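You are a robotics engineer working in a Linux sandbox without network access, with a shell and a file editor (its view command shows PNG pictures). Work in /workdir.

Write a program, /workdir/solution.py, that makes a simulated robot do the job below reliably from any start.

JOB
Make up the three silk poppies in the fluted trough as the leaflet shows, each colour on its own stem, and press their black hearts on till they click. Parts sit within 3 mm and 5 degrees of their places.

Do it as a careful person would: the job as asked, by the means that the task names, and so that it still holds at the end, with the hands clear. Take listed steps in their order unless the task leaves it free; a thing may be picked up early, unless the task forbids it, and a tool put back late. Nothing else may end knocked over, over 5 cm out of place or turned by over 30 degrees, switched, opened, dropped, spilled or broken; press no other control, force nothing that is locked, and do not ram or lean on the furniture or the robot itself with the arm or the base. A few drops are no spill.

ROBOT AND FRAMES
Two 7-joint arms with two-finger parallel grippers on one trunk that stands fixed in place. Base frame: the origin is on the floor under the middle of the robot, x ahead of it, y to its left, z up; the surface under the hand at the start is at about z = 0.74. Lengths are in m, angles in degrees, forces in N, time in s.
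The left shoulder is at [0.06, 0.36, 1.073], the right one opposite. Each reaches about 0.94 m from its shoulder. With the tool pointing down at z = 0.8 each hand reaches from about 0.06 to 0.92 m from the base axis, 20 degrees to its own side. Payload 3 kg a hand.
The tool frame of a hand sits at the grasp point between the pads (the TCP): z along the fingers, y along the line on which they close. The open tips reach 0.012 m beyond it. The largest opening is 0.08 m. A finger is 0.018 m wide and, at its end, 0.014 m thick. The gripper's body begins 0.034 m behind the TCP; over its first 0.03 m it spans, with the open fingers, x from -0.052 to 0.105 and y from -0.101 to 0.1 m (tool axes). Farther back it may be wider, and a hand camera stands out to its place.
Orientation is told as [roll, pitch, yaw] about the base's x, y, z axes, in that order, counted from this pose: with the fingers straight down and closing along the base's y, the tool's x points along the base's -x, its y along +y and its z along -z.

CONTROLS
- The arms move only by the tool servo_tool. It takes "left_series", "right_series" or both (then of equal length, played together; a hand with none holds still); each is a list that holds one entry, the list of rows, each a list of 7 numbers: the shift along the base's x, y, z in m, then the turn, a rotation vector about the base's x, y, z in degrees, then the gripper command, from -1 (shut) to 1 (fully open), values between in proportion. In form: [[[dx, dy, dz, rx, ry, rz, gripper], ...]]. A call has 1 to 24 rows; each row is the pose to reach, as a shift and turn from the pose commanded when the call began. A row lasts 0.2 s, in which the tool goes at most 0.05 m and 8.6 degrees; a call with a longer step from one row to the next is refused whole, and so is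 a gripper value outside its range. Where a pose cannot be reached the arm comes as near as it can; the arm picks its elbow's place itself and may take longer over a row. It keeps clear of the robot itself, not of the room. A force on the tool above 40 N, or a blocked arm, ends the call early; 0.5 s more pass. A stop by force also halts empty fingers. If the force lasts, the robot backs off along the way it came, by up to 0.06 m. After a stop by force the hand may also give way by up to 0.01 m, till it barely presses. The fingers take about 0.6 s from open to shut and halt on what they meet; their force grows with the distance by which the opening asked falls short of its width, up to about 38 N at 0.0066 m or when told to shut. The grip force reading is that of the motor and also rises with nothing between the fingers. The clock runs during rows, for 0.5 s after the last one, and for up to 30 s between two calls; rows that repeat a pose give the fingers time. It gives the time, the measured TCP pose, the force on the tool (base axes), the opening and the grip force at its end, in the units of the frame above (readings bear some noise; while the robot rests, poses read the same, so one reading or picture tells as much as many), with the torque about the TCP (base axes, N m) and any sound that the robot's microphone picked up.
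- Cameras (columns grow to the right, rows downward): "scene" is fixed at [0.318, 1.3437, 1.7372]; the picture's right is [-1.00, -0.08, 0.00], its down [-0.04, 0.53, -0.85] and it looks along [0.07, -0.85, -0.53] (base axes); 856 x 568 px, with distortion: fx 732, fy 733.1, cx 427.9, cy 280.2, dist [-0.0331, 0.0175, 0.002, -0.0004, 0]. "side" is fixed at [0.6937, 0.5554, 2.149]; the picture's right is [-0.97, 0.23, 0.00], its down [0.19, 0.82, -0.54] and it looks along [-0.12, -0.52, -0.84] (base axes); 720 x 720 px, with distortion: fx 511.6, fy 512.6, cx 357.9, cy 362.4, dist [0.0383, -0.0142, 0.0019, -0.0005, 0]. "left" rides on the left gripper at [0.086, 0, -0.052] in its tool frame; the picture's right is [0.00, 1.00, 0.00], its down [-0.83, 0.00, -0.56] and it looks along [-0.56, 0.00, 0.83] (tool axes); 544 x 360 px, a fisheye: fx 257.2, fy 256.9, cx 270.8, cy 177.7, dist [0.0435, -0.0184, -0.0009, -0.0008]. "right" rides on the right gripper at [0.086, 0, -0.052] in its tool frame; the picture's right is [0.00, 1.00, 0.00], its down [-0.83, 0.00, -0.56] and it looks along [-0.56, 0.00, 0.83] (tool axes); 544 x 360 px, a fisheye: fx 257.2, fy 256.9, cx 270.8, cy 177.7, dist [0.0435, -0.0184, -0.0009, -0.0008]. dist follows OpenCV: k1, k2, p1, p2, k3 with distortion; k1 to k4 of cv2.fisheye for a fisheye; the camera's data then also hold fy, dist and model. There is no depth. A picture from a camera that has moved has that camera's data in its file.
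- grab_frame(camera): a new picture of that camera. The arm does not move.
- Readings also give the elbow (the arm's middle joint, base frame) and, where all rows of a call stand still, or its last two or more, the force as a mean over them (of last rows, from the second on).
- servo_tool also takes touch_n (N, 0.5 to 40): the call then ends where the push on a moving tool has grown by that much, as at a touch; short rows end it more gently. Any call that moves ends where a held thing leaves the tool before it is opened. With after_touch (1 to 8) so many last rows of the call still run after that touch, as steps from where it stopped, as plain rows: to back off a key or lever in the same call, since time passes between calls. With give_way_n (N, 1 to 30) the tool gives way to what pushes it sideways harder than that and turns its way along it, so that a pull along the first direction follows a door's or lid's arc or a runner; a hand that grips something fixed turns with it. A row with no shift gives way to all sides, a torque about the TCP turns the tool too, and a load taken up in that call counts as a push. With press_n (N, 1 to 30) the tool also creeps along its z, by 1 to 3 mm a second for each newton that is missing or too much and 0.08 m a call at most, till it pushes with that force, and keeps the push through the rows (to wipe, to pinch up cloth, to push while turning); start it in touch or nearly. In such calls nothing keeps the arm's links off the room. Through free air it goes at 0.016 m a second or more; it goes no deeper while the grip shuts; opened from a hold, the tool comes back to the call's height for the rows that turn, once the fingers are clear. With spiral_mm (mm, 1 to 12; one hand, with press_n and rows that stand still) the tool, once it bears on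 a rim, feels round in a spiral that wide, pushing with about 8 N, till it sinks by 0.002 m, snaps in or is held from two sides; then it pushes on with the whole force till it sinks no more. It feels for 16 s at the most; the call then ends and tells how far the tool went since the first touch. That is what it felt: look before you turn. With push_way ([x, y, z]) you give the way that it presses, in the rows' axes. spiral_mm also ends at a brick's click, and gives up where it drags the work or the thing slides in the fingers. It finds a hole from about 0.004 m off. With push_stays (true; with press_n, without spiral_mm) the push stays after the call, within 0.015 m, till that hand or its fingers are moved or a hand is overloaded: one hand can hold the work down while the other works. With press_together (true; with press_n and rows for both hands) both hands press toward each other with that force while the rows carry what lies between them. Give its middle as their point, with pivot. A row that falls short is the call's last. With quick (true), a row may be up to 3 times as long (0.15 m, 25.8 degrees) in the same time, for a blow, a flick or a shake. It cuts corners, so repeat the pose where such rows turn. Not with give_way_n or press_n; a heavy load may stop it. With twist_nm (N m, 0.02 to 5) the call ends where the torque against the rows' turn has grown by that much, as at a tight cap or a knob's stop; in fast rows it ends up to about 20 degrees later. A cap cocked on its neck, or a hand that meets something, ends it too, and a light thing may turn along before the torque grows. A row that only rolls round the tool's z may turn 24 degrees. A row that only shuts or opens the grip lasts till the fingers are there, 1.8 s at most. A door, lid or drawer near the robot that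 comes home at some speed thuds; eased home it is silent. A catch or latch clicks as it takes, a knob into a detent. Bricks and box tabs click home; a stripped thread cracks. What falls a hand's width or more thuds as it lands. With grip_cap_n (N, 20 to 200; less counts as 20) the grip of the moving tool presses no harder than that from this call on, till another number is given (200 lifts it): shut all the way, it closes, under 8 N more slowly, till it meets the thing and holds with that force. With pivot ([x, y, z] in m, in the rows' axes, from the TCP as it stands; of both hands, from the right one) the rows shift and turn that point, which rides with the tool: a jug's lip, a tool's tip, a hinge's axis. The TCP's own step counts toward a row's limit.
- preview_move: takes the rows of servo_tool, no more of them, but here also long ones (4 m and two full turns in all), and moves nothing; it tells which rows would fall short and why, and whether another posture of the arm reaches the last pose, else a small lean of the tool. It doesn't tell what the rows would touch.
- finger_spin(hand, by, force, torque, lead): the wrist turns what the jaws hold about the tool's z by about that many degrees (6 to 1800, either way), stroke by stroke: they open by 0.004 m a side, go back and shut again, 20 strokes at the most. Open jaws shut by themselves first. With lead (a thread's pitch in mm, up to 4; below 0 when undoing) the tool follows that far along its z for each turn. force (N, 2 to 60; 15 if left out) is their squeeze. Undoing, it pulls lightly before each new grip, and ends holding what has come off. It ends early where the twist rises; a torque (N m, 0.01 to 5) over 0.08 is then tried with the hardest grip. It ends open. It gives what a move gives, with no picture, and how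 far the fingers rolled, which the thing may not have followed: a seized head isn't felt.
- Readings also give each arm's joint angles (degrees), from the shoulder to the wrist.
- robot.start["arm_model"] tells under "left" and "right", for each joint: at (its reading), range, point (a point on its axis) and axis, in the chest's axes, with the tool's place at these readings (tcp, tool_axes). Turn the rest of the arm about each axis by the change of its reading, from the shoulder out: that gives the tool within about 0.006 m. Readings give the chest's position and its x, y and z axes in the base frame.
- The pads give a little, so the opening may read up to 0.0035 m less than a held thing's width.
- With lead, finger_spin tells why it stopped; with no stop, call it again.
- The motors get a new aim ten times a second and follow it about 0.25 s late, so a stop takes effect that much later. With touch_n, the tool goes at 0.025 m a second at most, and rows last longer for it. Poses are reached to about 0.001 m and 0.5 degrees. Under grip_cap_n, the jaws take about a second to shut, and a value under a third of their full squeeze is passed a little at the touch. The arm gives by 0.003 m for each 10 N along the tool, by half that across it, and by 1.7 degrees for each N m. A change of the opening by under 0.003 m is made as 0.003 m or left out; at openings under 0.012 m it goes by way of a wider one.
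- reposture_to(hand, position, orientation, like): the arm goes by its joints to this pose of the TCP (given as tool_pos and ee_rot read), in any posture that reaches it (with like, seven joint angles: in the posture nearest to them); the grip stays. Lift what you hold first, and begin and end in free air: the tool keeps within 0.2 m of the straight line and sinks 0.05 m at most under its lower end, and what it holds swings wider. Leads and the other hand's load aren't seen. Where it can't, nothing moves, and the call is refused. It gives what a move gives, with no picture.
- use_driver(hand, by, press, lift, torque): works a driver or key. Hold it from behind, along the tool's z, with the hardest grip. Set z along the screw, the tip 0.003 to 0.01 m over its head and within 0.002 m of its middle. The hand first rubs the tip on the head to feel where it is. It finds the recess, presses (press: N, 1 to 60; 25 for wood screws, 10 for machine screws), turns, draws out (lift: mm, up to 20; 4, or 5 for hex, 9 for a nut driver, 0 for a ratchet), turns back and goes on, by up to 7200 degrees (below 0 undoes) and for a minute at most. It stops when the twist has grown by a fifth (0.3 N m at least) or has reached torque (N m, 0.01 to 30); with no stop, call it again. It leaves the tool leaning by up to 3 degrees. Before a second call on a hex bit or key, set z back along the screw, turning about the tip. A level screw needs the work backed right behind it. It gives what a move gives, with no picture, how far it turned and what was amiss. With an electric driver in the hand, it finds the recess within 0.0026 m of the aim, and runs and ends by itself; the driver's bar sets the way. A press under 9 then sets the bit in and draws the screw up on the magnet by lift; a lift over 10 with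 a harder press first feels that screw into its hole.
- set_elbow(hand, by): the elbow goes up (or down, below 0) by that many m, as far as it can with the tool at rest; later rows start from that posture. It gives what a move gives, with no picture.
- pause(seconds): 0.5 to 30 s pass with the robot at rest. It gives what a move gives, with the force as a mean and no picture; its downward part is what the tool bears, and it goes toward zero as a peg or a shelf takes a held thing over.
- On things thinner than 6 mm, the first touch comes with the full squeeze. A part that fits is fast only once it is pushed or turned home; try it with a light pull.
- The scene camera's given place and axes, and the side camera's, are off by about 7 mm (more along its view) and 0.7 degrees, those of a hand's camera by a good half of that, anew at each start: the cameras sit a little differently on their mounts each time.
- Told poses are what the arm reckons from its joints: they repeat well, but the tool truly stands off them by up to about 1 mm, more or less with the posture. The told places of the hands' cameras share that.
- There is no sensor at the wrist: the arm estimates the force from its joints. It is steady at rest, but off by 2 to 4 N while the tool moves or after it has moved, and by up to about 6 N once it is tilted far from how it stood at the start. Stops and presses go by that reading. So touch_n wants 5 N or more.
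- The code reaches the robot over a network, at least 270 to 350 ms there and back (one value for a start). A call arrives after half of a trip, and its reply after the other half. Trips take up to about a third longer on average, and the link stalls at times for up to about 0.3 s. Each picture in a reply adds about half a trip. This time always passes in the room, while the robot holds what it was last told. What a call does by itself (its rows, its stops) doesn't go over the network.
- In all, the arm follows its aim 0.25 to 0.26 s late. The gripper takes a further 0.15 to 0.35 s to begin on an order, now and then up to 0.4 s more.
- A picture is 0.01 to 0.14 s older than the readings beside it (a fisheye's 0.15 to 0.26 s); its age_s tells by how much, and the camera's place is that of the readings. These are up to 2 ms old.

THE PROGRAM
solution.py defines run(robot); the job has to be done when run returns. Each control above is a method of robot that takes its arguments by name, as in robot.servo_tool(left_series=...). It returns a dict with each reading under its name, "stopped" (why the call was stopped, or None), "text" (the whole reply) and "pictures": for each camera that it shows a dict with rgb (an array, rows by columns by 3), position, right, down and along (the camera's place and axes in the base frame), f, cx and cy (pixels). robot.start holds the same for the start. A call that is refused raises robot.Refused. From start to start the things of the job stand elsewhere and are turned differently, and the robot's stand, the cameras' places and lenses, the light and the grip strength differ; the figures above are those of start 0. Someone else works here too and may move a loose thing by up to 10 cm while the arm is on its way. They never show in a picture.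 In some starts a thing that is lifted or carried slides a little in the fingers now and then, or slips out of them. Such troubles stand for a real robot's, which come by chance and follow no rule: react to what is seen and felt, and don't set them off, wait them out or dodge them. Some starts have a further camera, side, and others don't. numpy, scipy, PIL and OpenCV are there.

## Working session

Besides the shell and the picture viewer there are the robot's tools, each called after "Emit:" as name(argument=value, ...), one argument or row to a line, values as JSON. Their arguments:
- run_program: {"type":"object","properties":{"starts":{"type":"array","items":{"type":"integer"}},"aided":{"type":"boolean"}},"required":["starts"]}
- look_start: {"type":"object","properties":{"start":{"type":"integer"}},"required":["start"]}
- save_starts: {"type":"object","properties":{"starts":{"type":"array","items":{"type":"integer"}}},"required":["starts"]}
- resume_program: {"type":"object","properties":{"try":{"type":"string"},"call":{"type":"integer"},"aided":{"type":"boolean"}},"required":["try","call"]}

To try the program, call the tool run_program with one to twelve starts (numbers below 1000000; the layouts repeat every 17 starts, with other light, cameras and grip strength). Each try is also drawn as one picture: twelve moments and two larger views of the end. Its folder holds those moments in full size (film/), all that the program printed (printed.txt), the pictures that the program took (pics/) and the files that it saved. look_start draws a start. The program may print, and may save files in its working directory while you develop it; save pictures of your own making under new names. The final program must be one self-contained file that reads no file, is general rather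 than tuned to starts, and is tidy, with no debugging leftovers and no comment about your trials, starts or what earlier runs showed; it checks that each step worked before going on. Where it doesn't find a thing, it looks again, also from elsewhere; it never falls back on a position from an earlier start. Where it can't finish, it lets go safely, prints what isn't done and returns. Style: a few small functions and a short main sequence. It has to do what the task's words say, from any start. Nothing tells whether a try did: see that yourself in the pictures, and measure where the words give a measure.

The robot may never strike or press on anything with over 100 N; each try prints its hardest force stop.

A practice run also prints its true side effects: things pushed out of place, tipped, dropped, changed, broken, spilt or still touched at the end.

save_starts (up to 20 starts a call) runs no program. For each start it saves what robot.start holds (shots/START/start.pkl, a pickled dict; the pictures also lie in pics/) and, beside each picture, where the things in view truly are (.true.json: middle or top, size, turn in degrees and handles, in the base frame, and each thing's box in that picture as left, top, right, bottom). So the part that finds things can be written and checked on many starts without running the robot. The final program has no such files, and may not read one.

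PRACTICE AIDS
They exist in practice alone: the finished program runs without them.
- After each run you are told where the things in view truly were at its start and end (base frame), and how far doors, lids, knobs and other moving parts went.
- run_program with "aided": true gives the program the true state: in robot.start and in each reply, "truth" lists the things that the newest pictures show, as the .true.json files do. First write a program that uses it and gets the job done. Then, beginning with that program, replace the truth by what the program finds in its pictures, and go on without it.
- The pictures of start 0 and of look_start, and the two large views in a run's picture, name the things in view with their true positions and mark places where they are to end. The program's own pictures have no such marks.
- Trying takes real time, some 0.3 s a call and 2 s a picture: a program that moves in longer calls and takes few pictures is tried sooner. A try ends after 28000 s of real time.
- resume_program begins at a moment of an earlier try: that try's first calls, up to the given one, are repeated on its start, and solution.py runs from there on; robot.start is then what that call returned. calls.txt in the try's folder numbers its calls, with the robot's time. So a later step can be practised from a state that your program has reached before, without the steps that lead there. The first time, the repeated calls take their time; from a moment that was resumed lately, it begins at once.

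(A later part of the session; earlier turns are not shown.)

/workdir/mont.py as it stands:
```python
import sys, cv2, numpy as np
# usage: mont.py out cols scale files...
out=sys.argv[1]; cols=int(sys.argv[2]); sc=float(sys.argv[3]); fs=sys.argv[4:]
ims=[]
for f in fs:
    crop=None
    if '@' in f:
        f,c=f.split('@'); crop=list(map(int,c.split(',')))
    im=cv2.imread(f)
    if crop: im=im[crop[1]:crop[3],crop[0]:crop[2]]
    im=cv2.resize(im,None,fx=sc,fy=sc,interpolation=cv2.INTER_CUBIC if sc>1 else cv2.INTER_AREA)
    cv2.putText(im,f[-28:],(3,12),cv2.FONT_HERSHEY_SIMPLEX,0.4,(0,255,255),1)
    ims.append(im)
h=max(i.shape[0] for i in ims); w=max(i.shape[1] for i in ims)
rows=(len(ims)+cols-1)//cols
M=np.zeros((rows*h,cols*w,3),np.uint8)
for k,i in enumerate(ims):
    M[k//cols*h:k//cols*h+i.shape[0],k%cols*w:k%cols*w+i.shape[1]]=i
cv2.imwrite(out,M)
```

```bash
cd /workdir && cat src/b_shapes.py && cat t40.py tcp.py
```

```text
# ---------------------------------------------------------------- the parts (sizes in mm)

RIM = np.array([102, 107, 105, 99, 92, 89, 81, 86, 91, 93, 99, 105, 106, 102, 99, 99, 100, 95, 78, 78,
                89, 100, 105, 104, 100, 100, 105, 105, 98, 86, 76, 83, 97, 100, 99, 99, 104, 107, 106, 101,
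                92, 85, 77, 85, 91, 96, 99, 105, 106, 103, 99, 99, 99, 94, 79, 84, 95, 100, 98, 98, 102]) / 100


def sweep(radii, heights):
    angles = np.linspace(0, 2 * np.pi, radii.shape[1])
    return np.stack([radii * np.cos(angles), radii * np.sin(angles), heights], -1)


def lathe(*profile, sides=24):
    return sweep(*np.array(profile, float).T[..., None].repeat(sides + 1, -1))


def petals(radii, heights):
    """Five petals: a bowl through four points of its profile, cut off along the wavy rim."""
    out = np.linspace(0, 1, 7)[:, None] * RIM
    return sweep(*(np.polyval(np.polyfit(np.linspace(0, 1, 4), values, 3), out) for values in (radii, heights)))


def blade(side):
    out, across = np.meshgrid((1 - np.cos(np.linspace(0, np.pi, 15))) / 2, [-1, 0, 1])
    return np.stack([side * (6 + 29.7 * out), 15.6 * across * np.sqrt(out - out ** 2),
                     5.1 + 10.6 * out + 1 - 2 * across ** 2], -1)


def rod(length, collar):
    steps = [(3.36, 0, collar - 8), (6.15, collar, collar), (3.36, collar + 2, length - 27), (1.9, length - 27, length - 3)]
    profile = [(radius, z) for radius, low, high in steps for z in np.linspace(low, high, 1 + int(high - low) // 6)]
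    return lathe((0, 0), *profile, (1.45, length), (0, length), sides=12)


def tip(length):
    """The last of a stem, counted from its top."""
    return lathe((0, -length), *((1.9, z) for z in np.linspace(-length, -3, 5)), (1.45, 0), (0, 0), sides=12)


def slab(low, high, step=6):
    """A box, as a stack of rings round its z."""
    xs, ys, zs = (np.linspace(a, b, 2 + int(b - a) // step) for a, b in zip(low, high))
    ring = ([(x, ys[0]) for x in xs] + [(xs[-1], y) for y in ys]
            + [(x, ys[-1]) for x in xs[::-1]] + [(xs[0], y) for y in ys[::-1]])
    lid = np.array([(x, ys.mean()) for x, _ in ring])
    return np.array([np.insert(np.array(rim), 2, z, 1)
                     for rim, z in [(lid, zs[0]), *((ring, z) for z in zs), (lid, zs[-1])]])


class Shape:
    """A mesh. `hold` is the height at which it is gripped, `width` its width there, and `spin` the turn that
    makes it look the same again (0 if it is round). One that has tipped about its y by `fall` degrees is `righted`,
    wholly or in part, by a `turn` back."""

    def __init__(self, *grids, hold=0, width=0, spin=0, fall=0):
        self.grids, self.hold, self.width, self.spin, self.fall = grids, hold / 1000, width / 1000, spin, fall
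        self.turn, self.righted = 0, None
        self.points = np.concatenate([grid.reshape(-1, 3) for grid in grids]) / 1000
        self.height, self.middle = self.points[:, 2].max(), (self.points.min(0) + self.points.max(0)) / 2
        self.sparse = self.points[np.unique(np.rint(self.points / 0.005), axis=0, return_index=True)[1]]
        quads, first = [], 0
        for grid in grids:
            index = first + np.arange(grid.size // 3).reshape(grid.shape[:2])
            quads.append(np.stack([index[:-1, :-1], index[:-1, 1:], index[1:, 1:], index[1:, :-1]], -1).reshape(-1, 4))
            first += index.size
        self.quads = np.concatenate(quads)


SHAPES = {
    "short stem": Shape(rod(136, 63.5), hold=98, width=6),
    "medium stem": Shape(rod(166, 74.5), hold=128, width=6),
    "long stem": Shape(rod(196, 86), hold=158, width=6),
    "leaves": Shape(lathe((0, 0), (7.3, 0), (7.3, 14), (0, 14)), blade(1), blade(-1), hold=13, width=14, spin=180),
    "calyx": Shape(lathe((0, 0), (7.2, 0), (9.25, 3), (9.5, 9), (0, 9)), hold=6, width=17),
    "ring": Shape(lathe((0, 0), (7.8, 0), (7.8, 5), (0, 5)), petals((7.07, 17.59, 24.26, 28.78), (1.38, 7.52, 10.55, 14.72)),
                  hold=10, width=55.5, spin=72),
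    "cup": Shape(lathe((0, 0), (7.8, 0), (7.8, 4), (0, 4)), petals((6.11, 15.44, 18.55, 19.86), (2.2, 10.2, 16.1, 22.1)),
                 hold=16.5, width=36, spin=72),
    "heart": Shape(lathe((0, 0), (7.1, 0), (7.1, 17.5), (7.8, 19), (7.3, 20.5), (4, 22.3), (0, 23)), hold=20, width=14),
    "tip for leaves": Shape(tip(27), lathe((0, -55), *((3.36, z) for z in np.linspace(-55, -27, 6)), (0, -27))),
    "tip for ring": Shape(tip(18), lathe((0, -27), (7.2, -27), (9.25, -24), (9.5, -18), (0, -18))),
    "tip for cup": Shape(tip(13)),
    "tip for heart": Shape(tip(9)),
    "foot": Shape(lathe((0, 0), (2.4, 0), *((3.36, z) for z in np.linspace(1.2, 8, 3)), (0, 8))),
    "crown": Shape(lathe((0, 18), (7.5, 18), (7.8, 19), (7.3, 20.5), (4, 22.3), (0, 23))),
    "foam": Shape(slab((-118, -28, 53.5), (118, 28, 53.5)), hold=52, spin=180),
    "eyelet": Shape(lathe((0, 0), (7.4, 0))),
    "trough": Shape(slab((-124, -34, 0), (124, 34, 54)), hold=44, width=68),
    "rack": Shape(slab((-78, -18, 0), (78, 18, 30))),
    "leaflet": Shape(place(frame(pitch=31), slab((0, -214, 0), (1, 214, 310), step=9))),
    "disc": Shape(place(frame((0, 0, 40), pitch=-59), lathe((0, 0), (21, 0))), hold=40, width=42),
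    "pads": Shape(slab((-9, 40, -4.85), (7.8, 49.6, 10.5)), slab((-9, -49.6, -4.85), (7.8, -40, 10.5))),
}
SHAPES["tip for calyx"] = SHAPES["tip for leaves"]


def fallen(kind, fall, turn, hold, width):
    """A part as it lies on the table when it has tipped over by `fall` degrees, to be gripped `hold` mm up its axis."""
    def tipped(angle, least):
        grids = [place(frame(pitch=angle) @ frame(yaw=90 * (kind == "leaves")), grid - hold * UP)
                 for grid in SHAPES[kind].grids]
        height = max(least, *(-grid[..., 2].min() for grid in grids))
        spin = 360 if angle % 180 else SHAPES[kind].spin
        return Shape(*(grid + height * UP for grid in grids), hold=height, width=width, spin=spin, fall=angle)
    shape = tipped(fall, 0)
    shape.turn, shape.righted = turn, tipped(fall - turn, 18)
    return shape


FALLEN = {kind: [fallen(kind, fall, turn, hold, width) for fall, turn in falls] for kind, hold, width, *falls in [
    ("short stem", 95, 6, (90, 90)), ("medium stem", 125, 6, (90, 90)), ("long stem", 155, 6, (90, 90)),
    ("leaves", 15.7, 70, (90, 80), (156, 70)), ("calyx", 6, 18, (92, 80), (180, 80)), ("ring", 14, 55.5, (180, 87)),
    ("cup", 19, 37, (46, 46), (180, 78)), ("heart", 14, 14, (90, 82))]}


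class Thing:
    """`upset` is set while it isn't sure that the thing stands upright."""

    def __init__(self, kind, colour, pose=None, shape=None):
        self.kind, self.colour, self.pose, self.shape, self.upset = kind, colour, pose, shape or SHAPES[kind], False

    def __str__(self):
        return f"{self.colour} {self.kind}"

    def points(self):
        return place(self.pose, self.shape.sparse)

    def is_stem(self, lying):
        return "stem" in self.kind and bool(self.shape.fall) == lying

    def lies_on_trough(self):
        return self.is_stem(lying=True) and self.pose is not None and self.pose[2, 3] > TABLE + 0.04

    def covers(self, points, margin):
        """Whether any of these points comes this near to the ground that the thing stands over."""
        off = np.abs(place(np.linalg.inv(self.pose), points) - self.shape.middle) - np.ptp(self.shape.sparse, axis=0) / 2
        return bool((np.linalg.norm(np.maximum(off[..., :2], 0), axis=-1) <= margin).any())
from tcp import *
import sys
def load(p):
    return dict(json.load(open(p)), rgb=cv2.imread(p[:-4]+'png')[:,:,::-1].copy())
def calib(run, side):
    ps=[p for n,p in pics(run) if side in p and n>0][:3]
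    views=[without_hand(View(load(p),OPEN,np.eye(4),None)) for p in ps]
    white=table_colour(views); return camera_mount([View(v.picture,OPEN,np.eye(4),white) for v in views]),white
def views_of(run, side, ns, gap, cal):
    return [without_hand(View(load(f'runs/{run}/pics/{n:03d}_{side}.json'),gap,*cal)) for n in ns]
if __name__=='__main__':
    run='053_start421'; cal=calib(run,'right')
    for ns in [(721,723,725),(728,731,733),(754,757,761),(792,794,796),(814,816,819),(846,849,852),(781,784,787),(1020,1022,1024)]:
        V=views_of(run,'right',ns,0.05,cal); t=Thing('cup','cream',frame((0.652,-0.214,TABLE),-21))
        pose,_=search(V,t,[t.pose@frame(yaw=y) for y in (-10,0,10)],grid(13,1.3)); pose,sc=search(V,t,[pose],grid(4,1,3))
        p2,share=best_fit(V,t,pose,(3,3,3,0,0,6))
        p3,share3=best_fit(V,t,t.pose,(3,3,3,0,0,6))
        print(ns,np.round(1000*pose[:3,3],1),'%.2f'%sc,np.round(1000*p2[:3,3],1),'y%.0f'%wrap(yaw_of(p2),72),'%.2f'%share,'| from truth',np.round(1000*p3[:3,3],1),'y%.0f %.2f'%(wrap(yaw_of(p3),72),share3), [round(float(fit([v],t,p3,(.1,.1,.1,0,0,.1))[1]),2) for v in V])
import sys,glob,json,numpy as np
exec(open('clean.py').read())
def pics(run):
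    return sorted([(int(p.split('/')[-1].split('_')[0]),p) for p in glob.glob(f'runs/{run}/pics/*.json') if 'left' in p or 'right' in p])
def tool_of(p):
    d=json.load(open(p)); told=np.array([d['right'],d['down'],d['along']],float); T=np.eye(4)
    T[:3,:3]=Rotation.from_matrix(told.T@CAMERA_AXES).as_matrix(); T[:3,3]=d['position']-T[:3,:3]@CAMERA_AT; return T
if __name__=='__main__':
    run,a,b=sys.argv[1],int(sys.argv[2]),int(sys.argv[3])
    for n,p in pics(run):
        if a<=n<=b:
            T=tool_of(p); print(n,p.split('_')[-1][:-5],np.round(T[:3,3],3).tolist(),'h%.0f t%.0f'%(heading_of(T),tilt_of(T)))
```

```bash
cd /workdir && ls runs | grep 058; for s in 434 427 425 426; do echo == $s; cat runs/058_start$s/printed.txt; done
```

```text
058_start424
058_start425
058_start426
058_start427
058_start428
058_start429
058_start430
058_start431
058_start432
058_start433
058_start434
058_start435
== 434
the cup of the red poppy: the red cup is not where it was
the heart of the red poppy: it is not in its place
the heart of the red poppy: the black heart is not where it seemed to be
the heart of the red poppy: the black heart is not where it seemed to be
the heart of the red poppy: the black heart is not where it seemed to be
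the heart of the red poppy: the black heart is not where it seemed to be
the heart of the red poppy: the black heart is not where it seemed to be
the heart of the red poppy: the black heart is not where it seemed to be
the heart of the red poppy: the black heart is not where it seemed to be
the heart of the red poppy: the left arm stopped: stopped in row 9 (left hand): the held thing left the tool; the commanded pose is now the measured one
the heart of the red poppy: the black heart is not where it seemed to be
the heart of the red poppy: the black heart is not where it seemed to be
the heart of the red poppy: the black heart is not where it was
Not done: the heart of the red poppy.
Not done: the parts that come after it.
== 427
the stem of the cream poppy: the left arm fell short
the stem of the cream poppy: the left arm fell short
the stem of the cream poppy: the left arm fell short
the stem of the cream poppy: the left arm fell short
the stem of the cream poppy: the left arm fell short
the stem of the cream poppy: the left arm fell short
the stem of the cream poppy: the left arm fell short
the stem of the cream poppy: the left arm fell short
the stem of the cream poppy: the left arm fell short
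the leaves of the cream poppy: the green leaves does not go in
== 425
the ring of the blue poppy: the trough was in the way and has been slid aside
the cup of the cream poppy: it is not in its place
the cup of the cream poppy: the cream cup is not where it seemed to be
the cup of the cream poppy: the cream cup is not where it seemed to be
the cup of the cream poppy: the cream cup is not to be seen
the cup of the cream poppy: the cream cup is not to be seen
the cup of the cream poppy: the cream cup is not to be seen
the cup of the cream poppy: the cream cup is not to be seen
the cup of the cream poppy: the cream cup is not to be seen
the cup of the cream poppy: the cream cup is not where it seemed to be
the cup of the cream poppy: the cream cup is not to be seen
the cup of the cream poppy: the cream cup is not to be seen
the cup of the cream poppy: the cream cup is not to be seen
Not done: the cup of the cream poppy.
Not done: the parts that come after it.
== 426
the cup of the blue poppy: it is not in its place
the cup of the blue poppy: the blue cup is not to be seen
the cup of the blue poppy: the blue cup is not to be seen
the cup of the blue poppy: the blue cup is not to be seen
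the cup of the blue poppy: the blue cup is not to be seen
the cup of the blue poppy: the blue cup is not to be seen
the cup of the blue poppy: the blue cup is not to be seen
the cup of the blue poppy: the blue cup is not to be seen
the cup of the blue poppy: the blue cup is not to be seen
the cup of the blue poppy: the blue cup is not to be seen
the cup of the blue poppy: the blue cup is not to be seen
the cup of the blue poppy: the blue cup is not to be seen
Not done: the cup of the blue poppy.
Not done: the parts that come after it.
```

```bash
cd /workdir && cat src/f_bench.py src/g_plan.py
```

```text
# ---------------------------------------------------------------- what stands where

HOLE_TOP, HOLE_DEPTH = 0.0525, 0.0345
STEM_FLOORS = [TABLE + 0.004, TABLE + HOLE_TOP - HOLE_DEPTH]  # in the rack and in the trough
FLOWERS = [("medium stem", "blue", 0.085), ("long stem", "cream", 0.0), ("short stem", "red", -0.085)]
STEPS = ["stem", "leaves", "calyx", "ring", "cup", "heart"]
TURN = {"leaves": 25, "ring": 0, "cup": 36}                                           # against the trough
CARRY = {"leaves": 0.0315, "calyx": 0.024, "ring": 0.016, "cup": 0.011, "heart": 0.0045}  # down the stem, before letting go
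SEAT = {"calyx": 0.027, "ring": 0.018, "cup": 0.013, "heart": 0.009}                    # under the stem's top
COLLAR = {"short stem": 0.0655, "medium stem": 0.0765, "long stem": 0.088}


class Flower:
    """`parts` are the things that are in place, the stem first; `along` is its hole's place in the trough."""

    def __init__(self, stem, colour, along):
        self.stem, self.colour, self.along, self.parts = stem, colour, along, []
        self.arm, self.clicked = None, False

    def __str__(self):
        return f"{self.colour} poppy"

    def needs(self, step):
        colour = self.colour if step in ("ring", "cup") else "black" if step == "heart" else "green"
        return self.stem if step == "stem" else step, colour

    def has(self, step):
        return len(self.parts) > STEPS.index(step)

    def top(self):
        return np.append(self.parts[0].pose[:2, 3], self.seat("stem") + SHAPES[self.stem].height)

    def seat(self, kind):
        """The height at which a part's foot comes to rest."""
        on_stem = 0 if "stem" in kind else COLLAR[self.stem] if kind == "leaves" else SHAPES[self.stem].height - SEAT[kind]
        return TABLE + HOLE_TOP - HOLE_DEPTH + on_stem


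class Bench:
    """`home` is the trough's own place while it is slid aside; `mirages` are places where a part only seemed to be."""

    def __init__(self, robot):
        self.robot, self.arms = robot, [Arm(robot, "left"), Arm(robot, "right")]
        self.flowers = [Flower(*flower) for flower in FLOWERS]
        self.trough, self.rack, self.leaflet = Thing("trough", "cream"), Thing("rack", "cream"), Thing("leaflet", "white")
        self.parts = [Thing(*flower.needs(step)) for step in STEPS for flower in self.flowers]
        self.home, self.mirages, self.mishap = None, [], False

    @property
    def mounted(self):
        return [part for flower in self.flowers for part in flower.parts]

    @property
    def loose(self):
        return [part for part in self.parts if part not in self.mounted]

    def hole(self, along):
        return place(self.trough.pose, (along, 0, HOLE_TOP))

    def leaflet_yaw(self, part):
        return yaw_of(self.trough.pose) + TURN.get(part.kind, 0)

    def in_sight(self, kind, colour):
        things = [thing for thing in self.loose if (thing.kind, thing.colour) == (kind, colour) and thing.pose is not None]
        if not things:
            raise Trouble(f"the {colour} {kind} is not to be seen")
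        return things

    def points(self, *skip):
        """Points on everything that could be in the way."""
        skip = [*skip, *(arm.held for arm in self.arms)]
        things = [self.trough, self.rack, self.leaflet, *self.parts]
        clouds = [thing.points() for thing in things if thing.pose is not None and thing not in skip]
        return np.concatenate([np.full((1, 3), 9.0), *clouds])

    def holder(self):
        return next((arm for arm in self.arms if arm.held), None)

    def find_trough(self, tours):
        score, foam = max((sighting for views in tours for sighting in sightings(views, Thing("foam", "green"))),
                          key=lambda sighting: sighting[0], default=(0, None))
        if score < 0.35:
            raise Trouble("the trough is not to be seen")
        pose = frame((*foam.pose[:2, 3], TABLE), wrap(yaw_of(foam.pose) + 90, 180) - 90)
        if self.trough.pose is None or np.abs(place(pose, self.trough.shape.sparse) - self.trough.points()).max() > 0.008:
            self.move_trough(pose)

    def move_trough(self, pose):
        for part in [*self.mounted, *filter(Thing.lies_on_trough, self.loose)]:
            part.pose = pose @ np.linalg.inv(self.trough.pose) @ part.pose
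        self.trough.pose = pose

    def find_leaflet(self, views):
        """The leaflet is told by the red and the blue poppy that are printed side by side near its lower edge."""
        best = 0.8
        reds, blues = (list(sightings(views, Thing("disc", colour))) for colour in ("red", "blue"))
        for (red_score, red), (blue_score, blue) in itertools.product(reds, blues):
            across = (red.pose - blue.pose)[:2, 3]
            score = red_score + blue_score - 50 * abs(np.linalg.norm(across) - 0.127)
            if score > best and across[1] > 0.09:
                best, yaw = score, np.degrees(np.arctan2(-across[0], across[1]))
                self.leaflet.pose = frame((*red.pose[:2, 3], TABLE), yaw) @ frame((-0.024, 0.036, 0))
        if self.leaflet.pose is None:
            raise Trouble("the leaflet is not to be seen")

    def can_be(self, thing):
        """Whether a thing can be where it seems to be: within reach, and clear of all that is known already."""
        middle, stands = place(thing.pose, thing.shape.middle), thing.is_stem(lying=False)
        large = [other for other in (self.leaflet, self.trough, self.rack) if other.pose is not None]
        under = [other for other in large if other.covers(middle, SHAPES[thing.kind].width / 3)]
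        return (min(np.linalg.norm((middle - arm.shoulder)[:2]) for arm in self.arms) < 0.91
                and (thing.is_stem(lying=True) or np.linalg.norm(self.points() - middle, axis=1).min() > 0.011)
                and (self.leaflet not in under and (bool(under) or self.rack.pose is None) if stands else not under))

    def doubts(self, thing):
        """How often a part has been looked for here in vain."""
        return sum(np.linalg.norm((place(thing.pose, thing.shape.middle) - mirage)[:2]) < 0.015 for mirage in self.mirages)

    @contextlib.contextmanager
    def seeking(self, thing):
        """Counts a doubt against the thing's place, unless what is done meanwhile works out."""
        self.mirages.append(place(thing.pose, thing.shape.middle))
        yield
        self.mirages.pop()

    def masks(self, thing):
        """The known things that this one could be mistaken for, as clouds of points."""
        alike = [other for other in (self.rack, self.trough, *self.loose)
                 if other.colour == thing.colour and other is not thing]
        return [place(self.trough.pose, SHAPES["foam"].sparse),
                *(other.points() for other in (self.leaflet, *self.mounted, *alike) if other.pose is not None)]

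    def find_loose(self, tours):
        """Gives each loose thing the best sighting of its kind that nothing else accounts for, by preference where one
        stood before. Those that may have fallen over come last, and are looked for in every attitude."""
        def rank(sighting):
            score, seen = sighting
            stayed = any(str(old) == str(seen) and np.linalg.norm((old.pose - seen.pose)[:2, 3]) < 0.015 for old in before)
            return score + (-0.15 * self.doubts(seen) or 0.3 * stayed)

        tours = [[view.without(*(part.points() for part in self.mounted)) for view in views] for views in tours]
        things = [thing for thing in self.loose if not thing.lies_on_trough() or self.doubts(thing) > 1]
        upset = {str(thing) for thing in things if thing.upset}
        before = [copy.copy(thing) for thing in things if thing.pose is not None and not thing.upset]
        for thing in things:
            thing.pose, thing.upset = None, True
        for name, alike in itertools.groupby(sorted(things, key=lambda thing: str(thing) in upset), str):
            alike = list(alike)
            models, masks = (attitudes(alike[0]), self.masks(alike[0])) if name in upset else (attitudes(alike[0])[:1], [])
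            found = [sighting for views in tours for model in models
                     for sighting in sightings([view.without(*masks) for view in views], model)]
            for score, seen in sorted(found, key=rank, reverse=True):
                if alike and score > 0.32 and self.can_be(seen):
                    thing = alike.pop()
                    thing.pose, thing.shape, thing.upset = seen.pose, seen.shape, name in upset or score < 0.45
            self.find_rack()

    def find_rack(self):
        """The rack is what the three stems first stand in."""
        feet = [thing.pose[:3, 3] for thing in self.loose if "stem" in thing.kind and thing.pose is not None]
        if self.rack.pose is None and len(feet) == 3:
            row = max((a - b for a, b in itertools.combinations(feet, 2)), key=np.linalg.norm)
            self.rack.pose = frame((*np.mean(feet, 0)[:2], TABLE), np.degrees(np.arctan2(row[1], row[0])))

    def free_spots(self, part):
        """Bare places at which a part can be set down: two that both hands reach, and one to either side."""
        places = BENCH[::5, ::5].reshape(-1, 3)
        free = np.minimum(cKDTree(self.points(part)[:, :2]).query(places[:, :2])[0], 0.085) - (places[:, 0] < 0.595)
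        found = []
        for wish in ((0.64, 0.06), (0.64, -0.06), (0.7, 0.3), (0.7, -0.3)):
            best = np.argmax(free - 0.3 * np.linalg.norm(places[:, :2] - wish, axis=1))
            found += [places[best]] if free[best] > 0.04 else []
            free -= np.linalg.norm(places - places[best], axis=1) < 0.05
        return found


def rest_pose(arm, y=0.47):
    return tool_frame((0.62 if arm.held else 0.57, arm.sign * y, 1.02), 0, 12)


def eased(arm, pose, back, height, lowest):
    """The pose drawn back toward the robot, raised to this height and this tilt, and turned off the last joint's stops."""
    pose = pose @ frame(pitch=min(tilt_of(pose) - lowest, 0))
    pose = shifted(pose, (-back * (pose[0, 3] > 0.64), 0, max(height - pose[2, 3], 0)))
    twist = arm.twist(pose)
    return arm.within(turned(pose, UP * arm.sign * (np.clip(twist, -192, 102) - twist), pose[:3, 3]))


def steer(bench, arm, end, gap=None):
    """Takes the hand to a pose by the lowest way that keeps clear of everything."""
    start, points = arm.pose, bench.points()
    tree, opening = cKDTree(points), max(gap or 0, arm.read("finger_gap"))

    def clear(pose):
        room = arm.clearance(pose, opening, points) if arm.slack(pose) > -0.004 else -1
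        return min(room, tree.query(place(pose @ arm.grip, arm.held.shape.sparse))[0].min()) if arm.held else room

    def margin(route):
        return min(clear(pose) - min(0.025, *(room + 0.2 * np.linalg.norm((pose - near)[:3, 3]) for near, room in ends))
                   for pose in arm.path(route, 0.015))

    if clear(end) <= 0:
        raise Trouble(f"the {arm.side} hand has no room where it should go")
    ends = [(pose, clear(pose) - 0.004) for pose in (start, end)]
    routes = [[end]] if np.linalg.norm((end - start)[:3, 3]) < 0.1 or min(start[2, 3], end[2, 3]) > 0.87 else []
    for lowest, back, height in itertools.product((-60, -10), (0, 0.08, 0.16), np.arange(0.88, 1.17, 0.04)):
        routes.append([*(eased(arm, pose, back, height, lowest) for pose in (start, end)), end])
    route = next((route for route in routes if margin(route) > 0), None) or max(routes, key=margin)
    if margin(route) < -0.015:
        raise Trouble(f"the {arm.side} hand has no clear way")
    arm.raise_elbow()
    arm.arrive(*route, gap=gap)


def travel(bench, arm, end, gap=None):
    """Takes the hand to a pose, once the other hand is out of the way."""
    for other in bench.arms:
        if other is not arm and np.linalg.norm((other.pose - rest_pose(other))[:3, 3]) > 0.02:
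            steer(bench, other, rest_pose(other))
    steer(bench, arm, end, gap)


def without_held(view, arm):
    return view.without(place(view.tool @ arm.grip, arm.held.shape.sparse * [1.15, 1.15, 1])) if arm.held else view


def survey(bench, sideways=0.0):
    """Looks over the bench with the hands that are free: for the trough and, with both, for everything else.
    When a part has gone astray, they also look in from the sides, behind the trough and the rack."""
    tours, astray = [], any(thing.upset for thing in bench.loose) and not bench.holder()
    for arm in [arm for arm in bench.arms if not arm.held]:
        views = []
        sides = [tool_frame((0.82, arm.sign * y, 1.05), -70 * arm.sign, -10)
                 for y in (0.33 + sideways, 0.17 + sideways) if astray]
        for pose in [rest_pose(arm, y + sideways) for y in (0.08, 0.24, 0.4)] + sides:
            travel(bench, arm, arm.within(pose), OPEN)
            views.append(arm.look())
        tours.append(arm.calibrate(views) if arm.white is None else views)
    bench.find_trough(tours)
    if len(tours) == 2:
        bench.find_leaflet(tours[0] + tours[1])
        bench.find_loose(tours)


# ---------------------------------------------------------------- choosing a grip and a way

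HOVER, ASIDE, ABOVE = 0.035, 0.035, 0.007
TILTS, NOTCH = np.array([-45, -40, -30, -20, -10, 0, 5, 10, 15, 20, 25, 30, 35]), 4
HEADINGS = wrap(np.arange(0, 360, NOTCH))
LEANING = np.outer(TILTS == -45, HEADINGS == 0) | np.outer(TILTS == 35, HEADINGS == -180)
LAID_LOW = -80       # the tilt at which the fingers reach in from the front
ENOUGH, TIGHT = 2, 4  # of room


class Site:
    """A place at which a thing is gripped or let go, with the height over it from which the hand looks.
    A lying stem can be gripped some way `along` from its usual place."""

    def __init__(self, bench, thing, pose, hover=None, skip=(), flower=None, along=0):
        self.thing, self.pose, self.flower, self.along = thing, pose, flower, along
        self.point = place(pose, (along, 0, thing.shape.hold))
        self.hover = hover or (0.055 if "stem" in thing.kind else HOVER)
        self.points = bench.points(thing, *skip)
        self.points = self.points[np.linalg.norm(self.points - pose[:3, 3], axis=1) < 0.45]

    def tool(self, heading, tilt):
        """The grip from just above; a part that has fallen is taken with the lowest corner of the fingertips."""
        tool = tool_frame(self.point + UP * ABOVE, heading, tilt)
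        corner = place(tool, (0.009 * np.sign(tilt), 0, 0.012))
        if self.thing.shape.turn:
            return shifted(tool, (*self.point[:2], max(TABLE + 0.0003, self.point[2] - 0.008)) - corner)
        return shifted(tool, UP * max(TABLE + 0.0015 - corner[2], 0))

    def opening(self, tool):
        """How wide the fingers have to be to get round the thing."""
        local = place(np.linalg.inv(tool) @ self.pose, self.thing.shape.sparse)
        return min(2 * np.abs(local[np.abs(local[:, 0]) < 0.014, 1]).max(initial=0) + 0.013, OPEN)

    def lookouts(self, arm, tool):
        over = shifted(tool, UP * self.hover)
        return [arm.within(over @ frame(offset)) for offset in ((-0.045, 0, -0.055), (0, ASIDE, 0), (0, -ASIDE, 0))]

    def room(self, arm, tool):
        """How well the hand can work here like this: about the mm that it has to spare."""
        slack = min(arm.slack(tool), arm.slack(shifted(tool, UP * self.hover)))
        if slack < 0 or (self.flower and tilt_of(tool) < -4):
            return -99
        opening = self.opening(tool)
        clear = arm.clearance(tool, opening, self.points)
        if clear > 0:
            clear = min(clear, *(min(arm.clearance(pose, opening, self.points), arm.slack(pose) + 0.024)
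                                 for pose in self.lookouts(arm, tool)))
        awkward = abs(tilt_of(tool) - 15) / 8 + abs(arm.twist(tool)) / 50
        return min(1000 * clear, 10 + 600 * slack, 24) / (1 + awkward / 18)

    def rooms(self, arms):
        """The room for each arm, tilt and grip; a grip is the hand's heading, counted from the thing's."""
        tools = [[self.tool(grip + yaw_of(self.pose), tilt) for grip in HEADINGS] for tilt in TILTS]
        return np.array([[[self.room(arm, tool) for tool in row] for row in tools] for arm in arms])

    def best(self, arms, scores):
        """The arm and the tool's pose with the highest of these scores."""
        arm, tilt, grip = np.unravel_index(scores.argmax(), scores.shape)
        return arms[arm], self.tool(HEADINGS[grip] + yaw_of(self.pose), TILTS[tilt])

    def handiest(self, arms, upright=0, turn=0):
        """The arm and the tool's pose that suit best, also for turning the thing by this angle.
        On a poppy, the arm that last worked there knows best where it is."""
        rooms = self.rooms(arms)
        scores = grippable(self.thing, np.min([by_grip(rooms, angle) for angle in np.linspace(0, turn, 4)], 0))
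        scores *= np.reshape([0.5 if self.flower and arm is not self.flower.arm else 1 for arm in arms], (-1, 1, 1))
        return self.best(arms, np.where(scores > ENOUGH, scores - upright * TILTS[:, None], scores - 99))


def by_grip(rooms, turn):
    """The rooms for each grip, once the thing is turned by this angle."""
    return np.roll(rooms, -int(round(turn / NOTCH)), 2)


def grippable(thing, rooms):
    """The rooms, less for grips in which the pads would turn the thing: leaves are best taken between their blades,
    petals where they are narrowest, and what lies on its side across its axis."""
    if thing.shape.spin == 360:
        return np.where(wrap(HEADINGS, 180) == 0, rooms, -99)
    if thing.shape.spin == 72:
        return rooms * (1 - np.abs(wrap(HEADINGS, 36)) / 50)
    askew = np.abs(wrap(HEADINGS, 180)) * (thing.kind == "leaves")
    return np.where(askew > 60, -99, rooms * np.where(askew > 25, 0.35, 1 - askew / 250))


def goal_site(bench, flower, thing):
    if "stem" in thing.kind:
        return Site(bench, thing, frame(bench.hole(flower.along) - UP * HOLE_DEPTH), flower=flower)
    pose = frame(flower.top() - UP * CARRY[thing.kind], bench.leaflet_yaw(thing))
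    return Site(bench, thing, pose, HOVER + CARRY[thing.kind], flower.parts, flower)


def ways_aside(bench, thing, stations=None, onward=24):
    """Ways to leave the thing at these sites, or on the bare table; `onward` is the room, by grip, for the leg after."""
    found, onward = [], grippable(thing, onward)
    for station in [Site(bench, thing, frame(spot)) for spot in bench.free_spots(thing)] if stations is None else stations:
        rooms = station.rooms(bench.arms)
        found += [(station, yaw, by_grip(rooms, yaw), 0.45 * np.minimum(by_grip(rooms, yaw), onward).max())
                  for yaw in HEADINGS]
    return found


def ways_across(bench, stem):
    """Ways to lay a fallen stem across the trough, with its top standing out to the front to be gripped as usual."""
    found = []
    for along, yaw in itertools.product(np.linspace(-0.1, 0.1, 9), range(-120, -59, 15)):
        site = Site(bench, stem, bench.trough.pose @ frame((along, 0, 0.054), yaw) @ frame((0.05, 0, 0)))
        onward = max(site.room(arm, site.tool(yaw_of(site.pose), LAID_LOW + 5)) for arm in bench.arms)
        ends = place(site.pose, stem.shape.sparse)
        clear = cdist(ends, site.points[site.points[:, 2] > ends[:, 2].min() + 0.001]).min(initial=1)
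        steady = 1 - abs(along) * abs(yaw + 90) / 5 - 2 * abs(along)
        found.append((site, yaw_of(site.pose), None, min(onward, 1000 * clear - 10) * steady))
    return found


def ways(bench, flower, thing):
    """Each place and turn at which the thing may be let go, as (site, yaw, rooms by grip, how good the way on is).
    To be gripped anew, a stem can be left in an empty hole, and any other part on the table.
    A part that is still tipped over is left so that the hand can lean far over its top."""
    if thing.is_stem(lying=True):
        return None, ways_across(bench, thing)
    if thing.shape.fall > 20:
        return None, ways_aside(bench, thing, onward=6 + 18 * LEANING)
    goal, spin = goal_site(bench, flower, thing), thing.shape.spin or NOTCH
    rooms, holes = goal.rooms(bench.arms), None
    found = [(goal, yaw_of(goal.pose) + turn, by_grip(rooms, turn), 99) for turn in range(0, 360, spin)]
    if "stem" in thing.kind:
        holes = [goal_site(bench, other, thing) for other in bench.flowers if other is not flower and not other.parts]
    return goal, found + ways_aside(bench, thing, holes, np.max([way[2] for way in found], 0))


def both(first, second):
    """The lesser of two rooms, and a little more where the other one is ample."""
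    return np.minimum(first, second) * (1 + np.clip(first, 0, 24) / 200) * (1 + np.clip(second, 0, 24) / 200)


def choose_grip(bench, things, found):
    """Of these things, the one that is best taken, as (score, site, arm, tool)."""
    onward = np.max([both(rooms, worth) for _, _, rooms, worth in found], 0)
    choices = []
    for thing in things:
        site = Site(bench, thing, thing.pose)
        scores = both(grippable(thing, site.rooms(bench.arms)), onward)
        choices.append((scores.max(), site, *site.best(bench.arms, scores)))
    return best_of(choices)


def choose_fetch(bench, stem):
    """The best grip anywhere along a lying stem but its collar, as (score, site, arm, tool), to lay it across the trough."""
    length, grips = SHAPES[stem.kind].height, []
    for up in np.arange(0.01, length - 0.03, 0.008):
        site = Site(bench, stem, stem.pose, along=up + stem.shape.points[:, 0].min())
        tilts = (-30, -10, 10, 30) if abs(up - COLLAR[stem.kind] + 0.004) > 0.019 else ()
        for arm, side, tilt in itertools.product(bench.arms, (0, 180), tilts):
            tool = site.tool(yaw_of(stem.pose) + side, tilt)
            grips.append((site.room(arm, tool) * (1 - 4 * abs(up - length / 2)), site, arm, tool))
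    grips = sorted(grips, key=lambda grip: -grip[0])[:40]
    found = [way for way in ways_across(bench, stem) if way[3] > ENOUGH] if grips[0][0] > ENOUGH else []

    def onward(arm, tool):
        return max((both(way[0].room(arm, way[0].pose @ np.linalg.inv(stem.pose) @ tool), way[3]) for way in found),
                   default=0)
    return best_of((both(room, onward(arm, tool)), site, arm, tool) for room, site, arm, tool in grips)


def choose_view(bench, thing):
    """The best way to look at a thing from close by, as (score, site, arm, tool).
    After a look in vain, it is from another side."""
    middle, doubts, choices = place(thing.pose, thing.shape.middle), bench.doubts(thing), []
    site = Site(bench, Thing("ring", "red"), frame(middle), hover=0.025, skip=[thing])
    tree, backs = cKDTree(site.points), (0.02, 0.06, 0.11, 0.17)["stem" in thing.kind:]
    for arm, heading, tilt, back in itertools.product(bench.arms, HEADINGS[::5], (-40, -15, 10, 30), backs):
        tool = site.tool(heading, tilt) @ frame((0, 0, -back))
        sight = tree.query(np.linspace(middle, place(tool, CAMERA_AT) + UP * site.hover, 10)[2:])[0].min()
        liking = (1 - 3 * back) * (0.01 + min(sight, 0.03)) * (2 + bool(doubts) * np.cos(np.radians(heading - 120 * doubts)))
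        choices.append((liking * min(site.room(arm, tool) - TIGHT, 10), site, arm, tool))
    return best_of(choices)


def righted_grip(thing, tool):
    """How a fallen part will sit in this tool, counted in the frame that it has once it is turned up."""
    lying = frame(place(thing.pose, UP * thing.shape.hold), heading_of(tool) + 180 * (tilt_of(tool) > 0),
                  thing.shape.turn - np.degrees(thing.pose[2, 0]))
    return np.linalg.inv(tool) @ lying @ frame(-UP * thing.shape.righted.hold)


def choose_righting(bench, thing):
    """The best grip on a fallen part, as (score, site, arm, tool): the hand leans one way to take it, and the other way
    to put it down. A stem goes from the trough's top straight to its hole; the others are first stood on the table."""
    site, righted, choices = Site(bench, thing, thing.pose), Thing(thing.kind, thing.colour, shape=thing.shape.righted), []
    if "stem" in thing.kind:
        holes = [bench.hole(other.along) - UP * HOLE_DEPTH for other in bench.flowers if not other.parts]
        stations = [Site(bench, righted, frame(hole), skip=[thing]) for hole in holes]
    else:
        stations = [Site(bench, righted, frame(spot), skip=[thing]) for spot in bench.free_spots(thing)]
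    sides = range(0, 360, {360: 360, 72: 36, 0: 12}[thing.shape.spin])
    tilts = range(LAID_LOW, -64, 5) if "stem" in thing.kind else [*range(-58, -8, 3), *range(10, 38, 3)]
    for arm, tilt in itertools.product(bench.arms, tilts):
        tools = [site.tool(yaw_of(thing.pose) + side + 180 * (tilt > 0), tilt) for side in sides]
        here, tool = best_of((site.room(arm, tool), tool) for tool in tools)
        upright = np.linalg.inv(righted_grip(thing, tool))
        onward = max(station.room(arm, frame(station.pose[:3, 3], yaw) @ upright)
                     for station in stations for yaw in HEADINGS[::2])
        choices.append((both(here, onward), site, arm, tool))
    return best_of(choices)


def choose_drop(arm, found):
    """The best place for what the arm holds, and the thing's pose there."""
    def score(way):
        return both(way[0].room(arm, frame(way[0].pose[:3, 3], way[1]) @ np.linalg.inv(arm.grip)), way[3])
    site, yaw, _, _ = best = max(found, key=score)
    if score(best) < ENOUGH:
        raise Trouble(f"there is no room to put the {arm.held} anywhere")
    return site, frame(site.pose[:3, 3], yaw)


def choose_trough_grip(bench, shift):
    """The best grip for sliding the trough by this much, as (room, arm, tool): across its middle, or across an end."""
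    trough, others = bench.trough, bench.points(bench.trough, *bench.mounted)
    passing = np.concatenate([others - share * shift for share in np.linspace(0.1, 1, 10)])
    if trough.covers(passing, 0.004) or (trough.points() + shift)[:, 0].min() < 0.575:
        return -99, None, None
    points, choices = np.concatenate([bench.points(), passing]), []
    for arm, along, side, tilt in itertools.product(bench.arms, (0, -0.116, 0.116), (0, 180), (10, 30, 44, 48)):
        tool = tool_frame(place(trough.pose, (along, 0, 0.051)), yaw_of(trough.pose) + side, tilt)
        room = min(arm.clearance(tool, OPEN, points), arm.slack(tool), arm.slack(shifted(tool, shift)))
        choices.append((min(1000 * room, 5) - abs(arm.twist(tool)) / 500 - tilt / 200, arm, tool))
    return best_of(choices)
```

```bash
cd /workdir && ls runs/058_start434 runs/058_start434/film; head -5 runs/058_start434/calls.txt; wc -l runs/058_start434/calls.txt; python3 tcp.py 058_start434 540 900 | cut -c1-60 | paste - - | head -90
```

```text
runs/058_start434:
calls.txt
film
film.png
pics
printed.txt
solution.py

runs/058_start434/film:
00_0s.png
01_72s.png
02_118s.png
03_184s.png
04_291s.png
05_477s.png
06_797s.png
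07_982s.png
08_1213s.png
09_1495s.png
10_1843s.png
11_2166s.png
1 2.3 s servo_tool
2 4.4 s servo_tool
3 4.8 s grab_frame
4 6.8 s servo_tool
5 7.1 s grab_frame
1176 runs/058_start434/calls.txt
541 right [0.729, -0.124, 0.982] h78 t15	543 right [0.696, -0.115, 0.954] h78 t15
550 right [0.596, -0.151, 0.982] h-12 t16	552 right [0.619, -0.043, 0.983] h-12 t15
554 right [0.614, -0.067, 1.046] h-12 t15	556 right [0.637, 0.039, 1.046] h-12 t15
558 right [0.626, -0.193, 0.863] h29 t15	560 right [0.583, -0.176, 0.799] h29 t15
562 right [0.617, -0.238, 0.798] h29 t15	567 right [0.601, -0.206, 0.764] h29 t15
570 right [0.74, -0.033, 1.078] h3 t15	572 right [0.71, 0.002, 1.014] h3 t15
574 right [0.712, -0.068, 1.012] h2 t15	576 right [0.713, -0.033, 0.986] h5 t15
583 right [0.615, -0.068, 1.013] h-12 t15	585 right [0.636, 0.039, 1.012] h-12 t15
587 right [0.633, 0.015, 0.987] h-12 t15	589 right [0.656, 0.122, 0.985] h-12 t15
592 right [0.624, -0.42, 0.863] h-7 t15	594 right [0.601, -0.381, 0.798] h-7 t15
596 right [0.592, -0.451, 0.798] h-7 t15	600 right [0.596, -0.416, 0.764] h-7 t15
603 right [0.609, 0.06, 0.799] h4 t15	609 left [0.633, 0.054, 0.866] h-12 t20
611 left [0.617, 0.095, 0.799] h-12 t20	614 left [0.603, 0.025, 0.799] h-12 t20
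617 left [0.569, 0.08, 1.02] h0 t12	619 left [0.57, 0.24, 1.02] h-0 t12
621 left [0.57, 0.399, 1.019] h-0 t12	624 right [0.57, -0.079, 1.02] h0 t12
626 right [0.57, -0.241, 1.02] h0 t12	628 right [0.57, -0.4, 1.02] h-0 t12
631 left [0.663, 0.113, 0.863] h-43 t15	633 left [0.665, 0.157, 0.798] h-44 t15
635 left [0.616, 0.107, 0.798] h-43 t15	640 left [0.641, 0.131, 0.763] h-43 t15
643 left [0.726, 0.021, 1.016] h-100 t15	645 left [0.766, 0.043, 0.95] h-100 t15
647 left [0.697, 0.055, 0.952] h-100 t15	649 left [0.731, 0.049, 0.925] h-102 t15
656 left [0.655, 0.122, 0.953] h-12 t15	658 left [0.632, 0.015, 0.952] h-12 t15
661 right [0.597, -0.152, 0.982] h-12 t15	663 right [0.619, -0.043, 0.983] h-12 t15
667 left [0.668, 0.328, 0.866] h-3 t15	670 left [0.641, 0.365, 0.802] h-4 t15
673 left [0.636, 0.295, 0.802] h-4 t15	677 left [0.641, 0.33, 0.768] h-4 t15
680 left [0.717, -0.101, 1.05] h26 t15	682 left [0.679, -0.085, 0.985] h26 t15
684 left [0.701, -0.138, 0.985] h26 t15	686 left [0.695, -0.117, 0.959] h26 t15
693 right [0.595, -0.153, 1.035] h-12 t15	695 right [0.618, -0.044, 1.035] h-12 t15
697 right [0.614, -0.067, 1.012] h-12 t15	699 right [0.636, 0.04, 1.012] h-12 t15
703 left [0.599, 0.136, 0.866] h-22 t15	705 left [0.586, 0.18, 0.802] h-22 t15
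707 left [0.56, 0.115, 0.802] h-22 t15	711 left [0.575, 0.148, 0.766] h-22 t15
714 left [0.737, -0.048, 1.08] h-30 t15	716 left [0.728, -0.002, 1.015] h-30 t15
718 left [0.694, -0.063, 1.013] h-30 t15	720 left [0.712, -0.032, 0.989] h-30 t15
726 left [0.635, 0.039, 1.065] h-12 t15	728 left [0.613, -0.067, 1.065] h-12 t15
730 left [0.655, 0.123, 0.953] h-12 t15	732 left [0.631, 0.014, 0.952] h-12 t15
734 left [0.645, 0.202, 0.866] h-16 t15	736 left [0.625, 0.245, 0.802] h-16 t15
738 left [0.607, 0.178, 0.801] h-16 t15	743 left [0.619, 0.211, 0.767] h-16 t15
746 left [0.742, 0.025, 1.02] h-66 t15	748 left [0.763, 0.064, 0.955] h-66 t15
750 left [0.699, 0.036, 0.956] h-66 t15	752 left [0.731, 0.05, 0.929] h-66 t15
758 left [0.654, 0.122, 1.004] h-12 t15	760 left [0.631, 0.014, 1.006] h-12 t15
762 left [0.655, 0.122, 0.965] h-12 t15	764 left [0.631, 0.016, 0.965] h-12 t15
766 left [0.654, 0.121, 1.044] h-12 t15	768 left [0.631, 0.014, 1.045] h-12 t15
770 left [0.57, 0.08, 1.02] h-0 t12	772 left [0.57, 0.24, 1.02] h-0 t12
774 left [0.57, 0.4, 1.02] h0 t12	776 left [0.819, 0.331, 1.05] h-70 t-10
778 left [0.786, 0.181, 1.05] h-70 t-10	781 right [0.57, -0.082, 1.02] h-0 t12
783 right [0.57, -0.239, 1.02] h-0 t12	785 right [0.57, -0.4, 1.021] h-0 t12
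787 right [0.818, -0.33, 1.05] h70 t-10	790 right [0.785, -0.18, 1.051] h70 t-10
793 left [0.715, 0.218, 0.877] h0 t30	796 left [0.704, 0.254, 0.809] h-0 t30
798 left [0.703, 0.181, 0.806] h-0 t30	801 left [0.57, 0.04, 1.02] h0 t12
803 left [0.57, 0.2, 1.02] h-0 t12	805 left [0.569, 0.36, 1.02] h-0 t12
807 left [0.814, 0.292, 1.05] h-70 t-10	809 left [0.772, 0.147, 1.05] h-70 t-9
812 right [0.57, -0.039, 1.019] h0 t12	814 right [0.57, -0.2, 1.02] h0 t12
816 right [0.57, -0.36, 1.02] h-0 t12	818 right [0.813, -0.293, 1.05] h70 t-10
820 right [0.772, -0.147, 1.05] h70 t-10	824 left [0.746, 0.226, 0.819] h60 t-40
826 left [0.68, 0.183, 0.805] h60 t-40	829 left [0.741, 0.147, 0.806] h60 t-40
832 left [0.569, 0.12, 1.02] h-0 t12	834 left [0.57, 0.279, 1.02] h0 t12
836 left [0.57, 0.44, 1.02] h-0 t12	838 left [0.82, 0.371, 1.051] h-70 t-10
840 left [0.797, 0.216, 1.05] h-70 t-10	843 right [0.571, -0.12, 1.02] h0 t12
845 right [0.57, -0.278, 1.02] h0 t12	847 right [0.569, -0.44, 1.02] h0 t12
849 right [0.82, -0.37, 1.051] h70 t-10	851 right [0.797, -0.216, 1.05] h70 t-10
853 right [0.75, -0.045, 1.023] h140 t10	855 right [0.753, -0.093, 0.961] h140 t10
857 right [0.766, -0.052, 0.961] h140 t10	861 left [0.57, 0.079, 1.019] h0 t12
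863 left [0.571, 0.24, 1.02] h-0 t12	865 left [0.57, 0.399, 1.02] h-0 t12
868 left [0.819, 0.33, 1.05] h-70 t-10	870 left [0.785, 0.18, 1.05] h-70 t-10
873 right [0.569, -0.081, 1.02] h-0 t12	875 right [0.57, -0.24, 1.02] h-0 t12
877 right [0.57, -0.4, 1.02] h0 t12	879 right [0.819, -0.33, 1.05] h70 t-10
881 right [0.785, -0.18, 1.05] h70 t-10	884 left [0.734, 0.216, 0.822] h60 t-40
886 left [0.668, 0.173, 0.809] h60 t-40	889 left [0.729, 0.139, 0.809] h60 t-40
892 left [0.57, 0.04, 1.02] h0 t12	894 left [0.57, 0.2, 1.02] h0 t12
896 left [0.57, 0.36, 1.021] h0 t12	898 left [0.814, 0.291, 1.049] h-70 t-10
900 left [0.773, 0.147, 1.05] h-70 t-10	
```

```bash
cd /workdir && R=runs/058_start434/pics; python3 mont.py v/a.png 4 0.9 $R/631_left.png $R/640_left.png $R/643_left.png $R/645_left.png $R/649_left.png $R/656_left.png $R/658_left.png $R/730_left.png $R/743_left.png $R/746_left.png $R/748_left.png $R/750_left.png $R/752_left.png $R/758_left.png $R/760_left.png $R/762_left.png; sed -n 640,660p runs/058_start434/calls.txt | paste - - -;  sed -n 740,760p runs/058_start434/calls.txt | paste - - -
```

```text
640 1194.7 s servo_tool	641 1195.0 s grab_frame	642 1196.8 s servo_tool
643 1197.2 s grab_frame	644 1213.0 s servo_tool	645 1216.8 s servo_tool
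646 1217.2 s grab_frame	647 1218.8 s servo_tool	648 1219.1 s grab_frame
649 1220.7 s servo_tool	650 1221.0 s grab_frame	651 1222.4 s servo_tool
652 1224.0 s servo_tool	653 1225.7 s servo_tool	654 1226.0 s grab_frame
655 1227.8 s servo_tool	656 1231.8 s servo_tool	657 1232.1 s grab_frame
658 1233.9 s servo_tool	659 1234.2 s grab_frame	660 1236.2 s servo_tool
740 1370.2 s servo_tool	741 1372.8 s servo_tool	742 1373.1 s grab_frame
743 1375.2 s servo_tool	744 1375.5 s grab_frame	745 1377.5 s servo_tool
746 1377.9 s grab_frame	747 1381.1 s servo_tool	748 1381.4 s grab_frame
749 1384.2 s servo_tool	750 1384.5 s grab_frame	751 1387.7 s servo_tool
752 1391.1 s servo_tool	753 1391.4 s grab_frame	754 1394.2 s servo_tool
755 1394.5 s grab_frame	756 1396.5 s servo_tool	757 1396.8 s grab_frame
758 1400.8 s servo_tool	759 1401.1 s grab_frame	760 1403.3 s servo_tool
```

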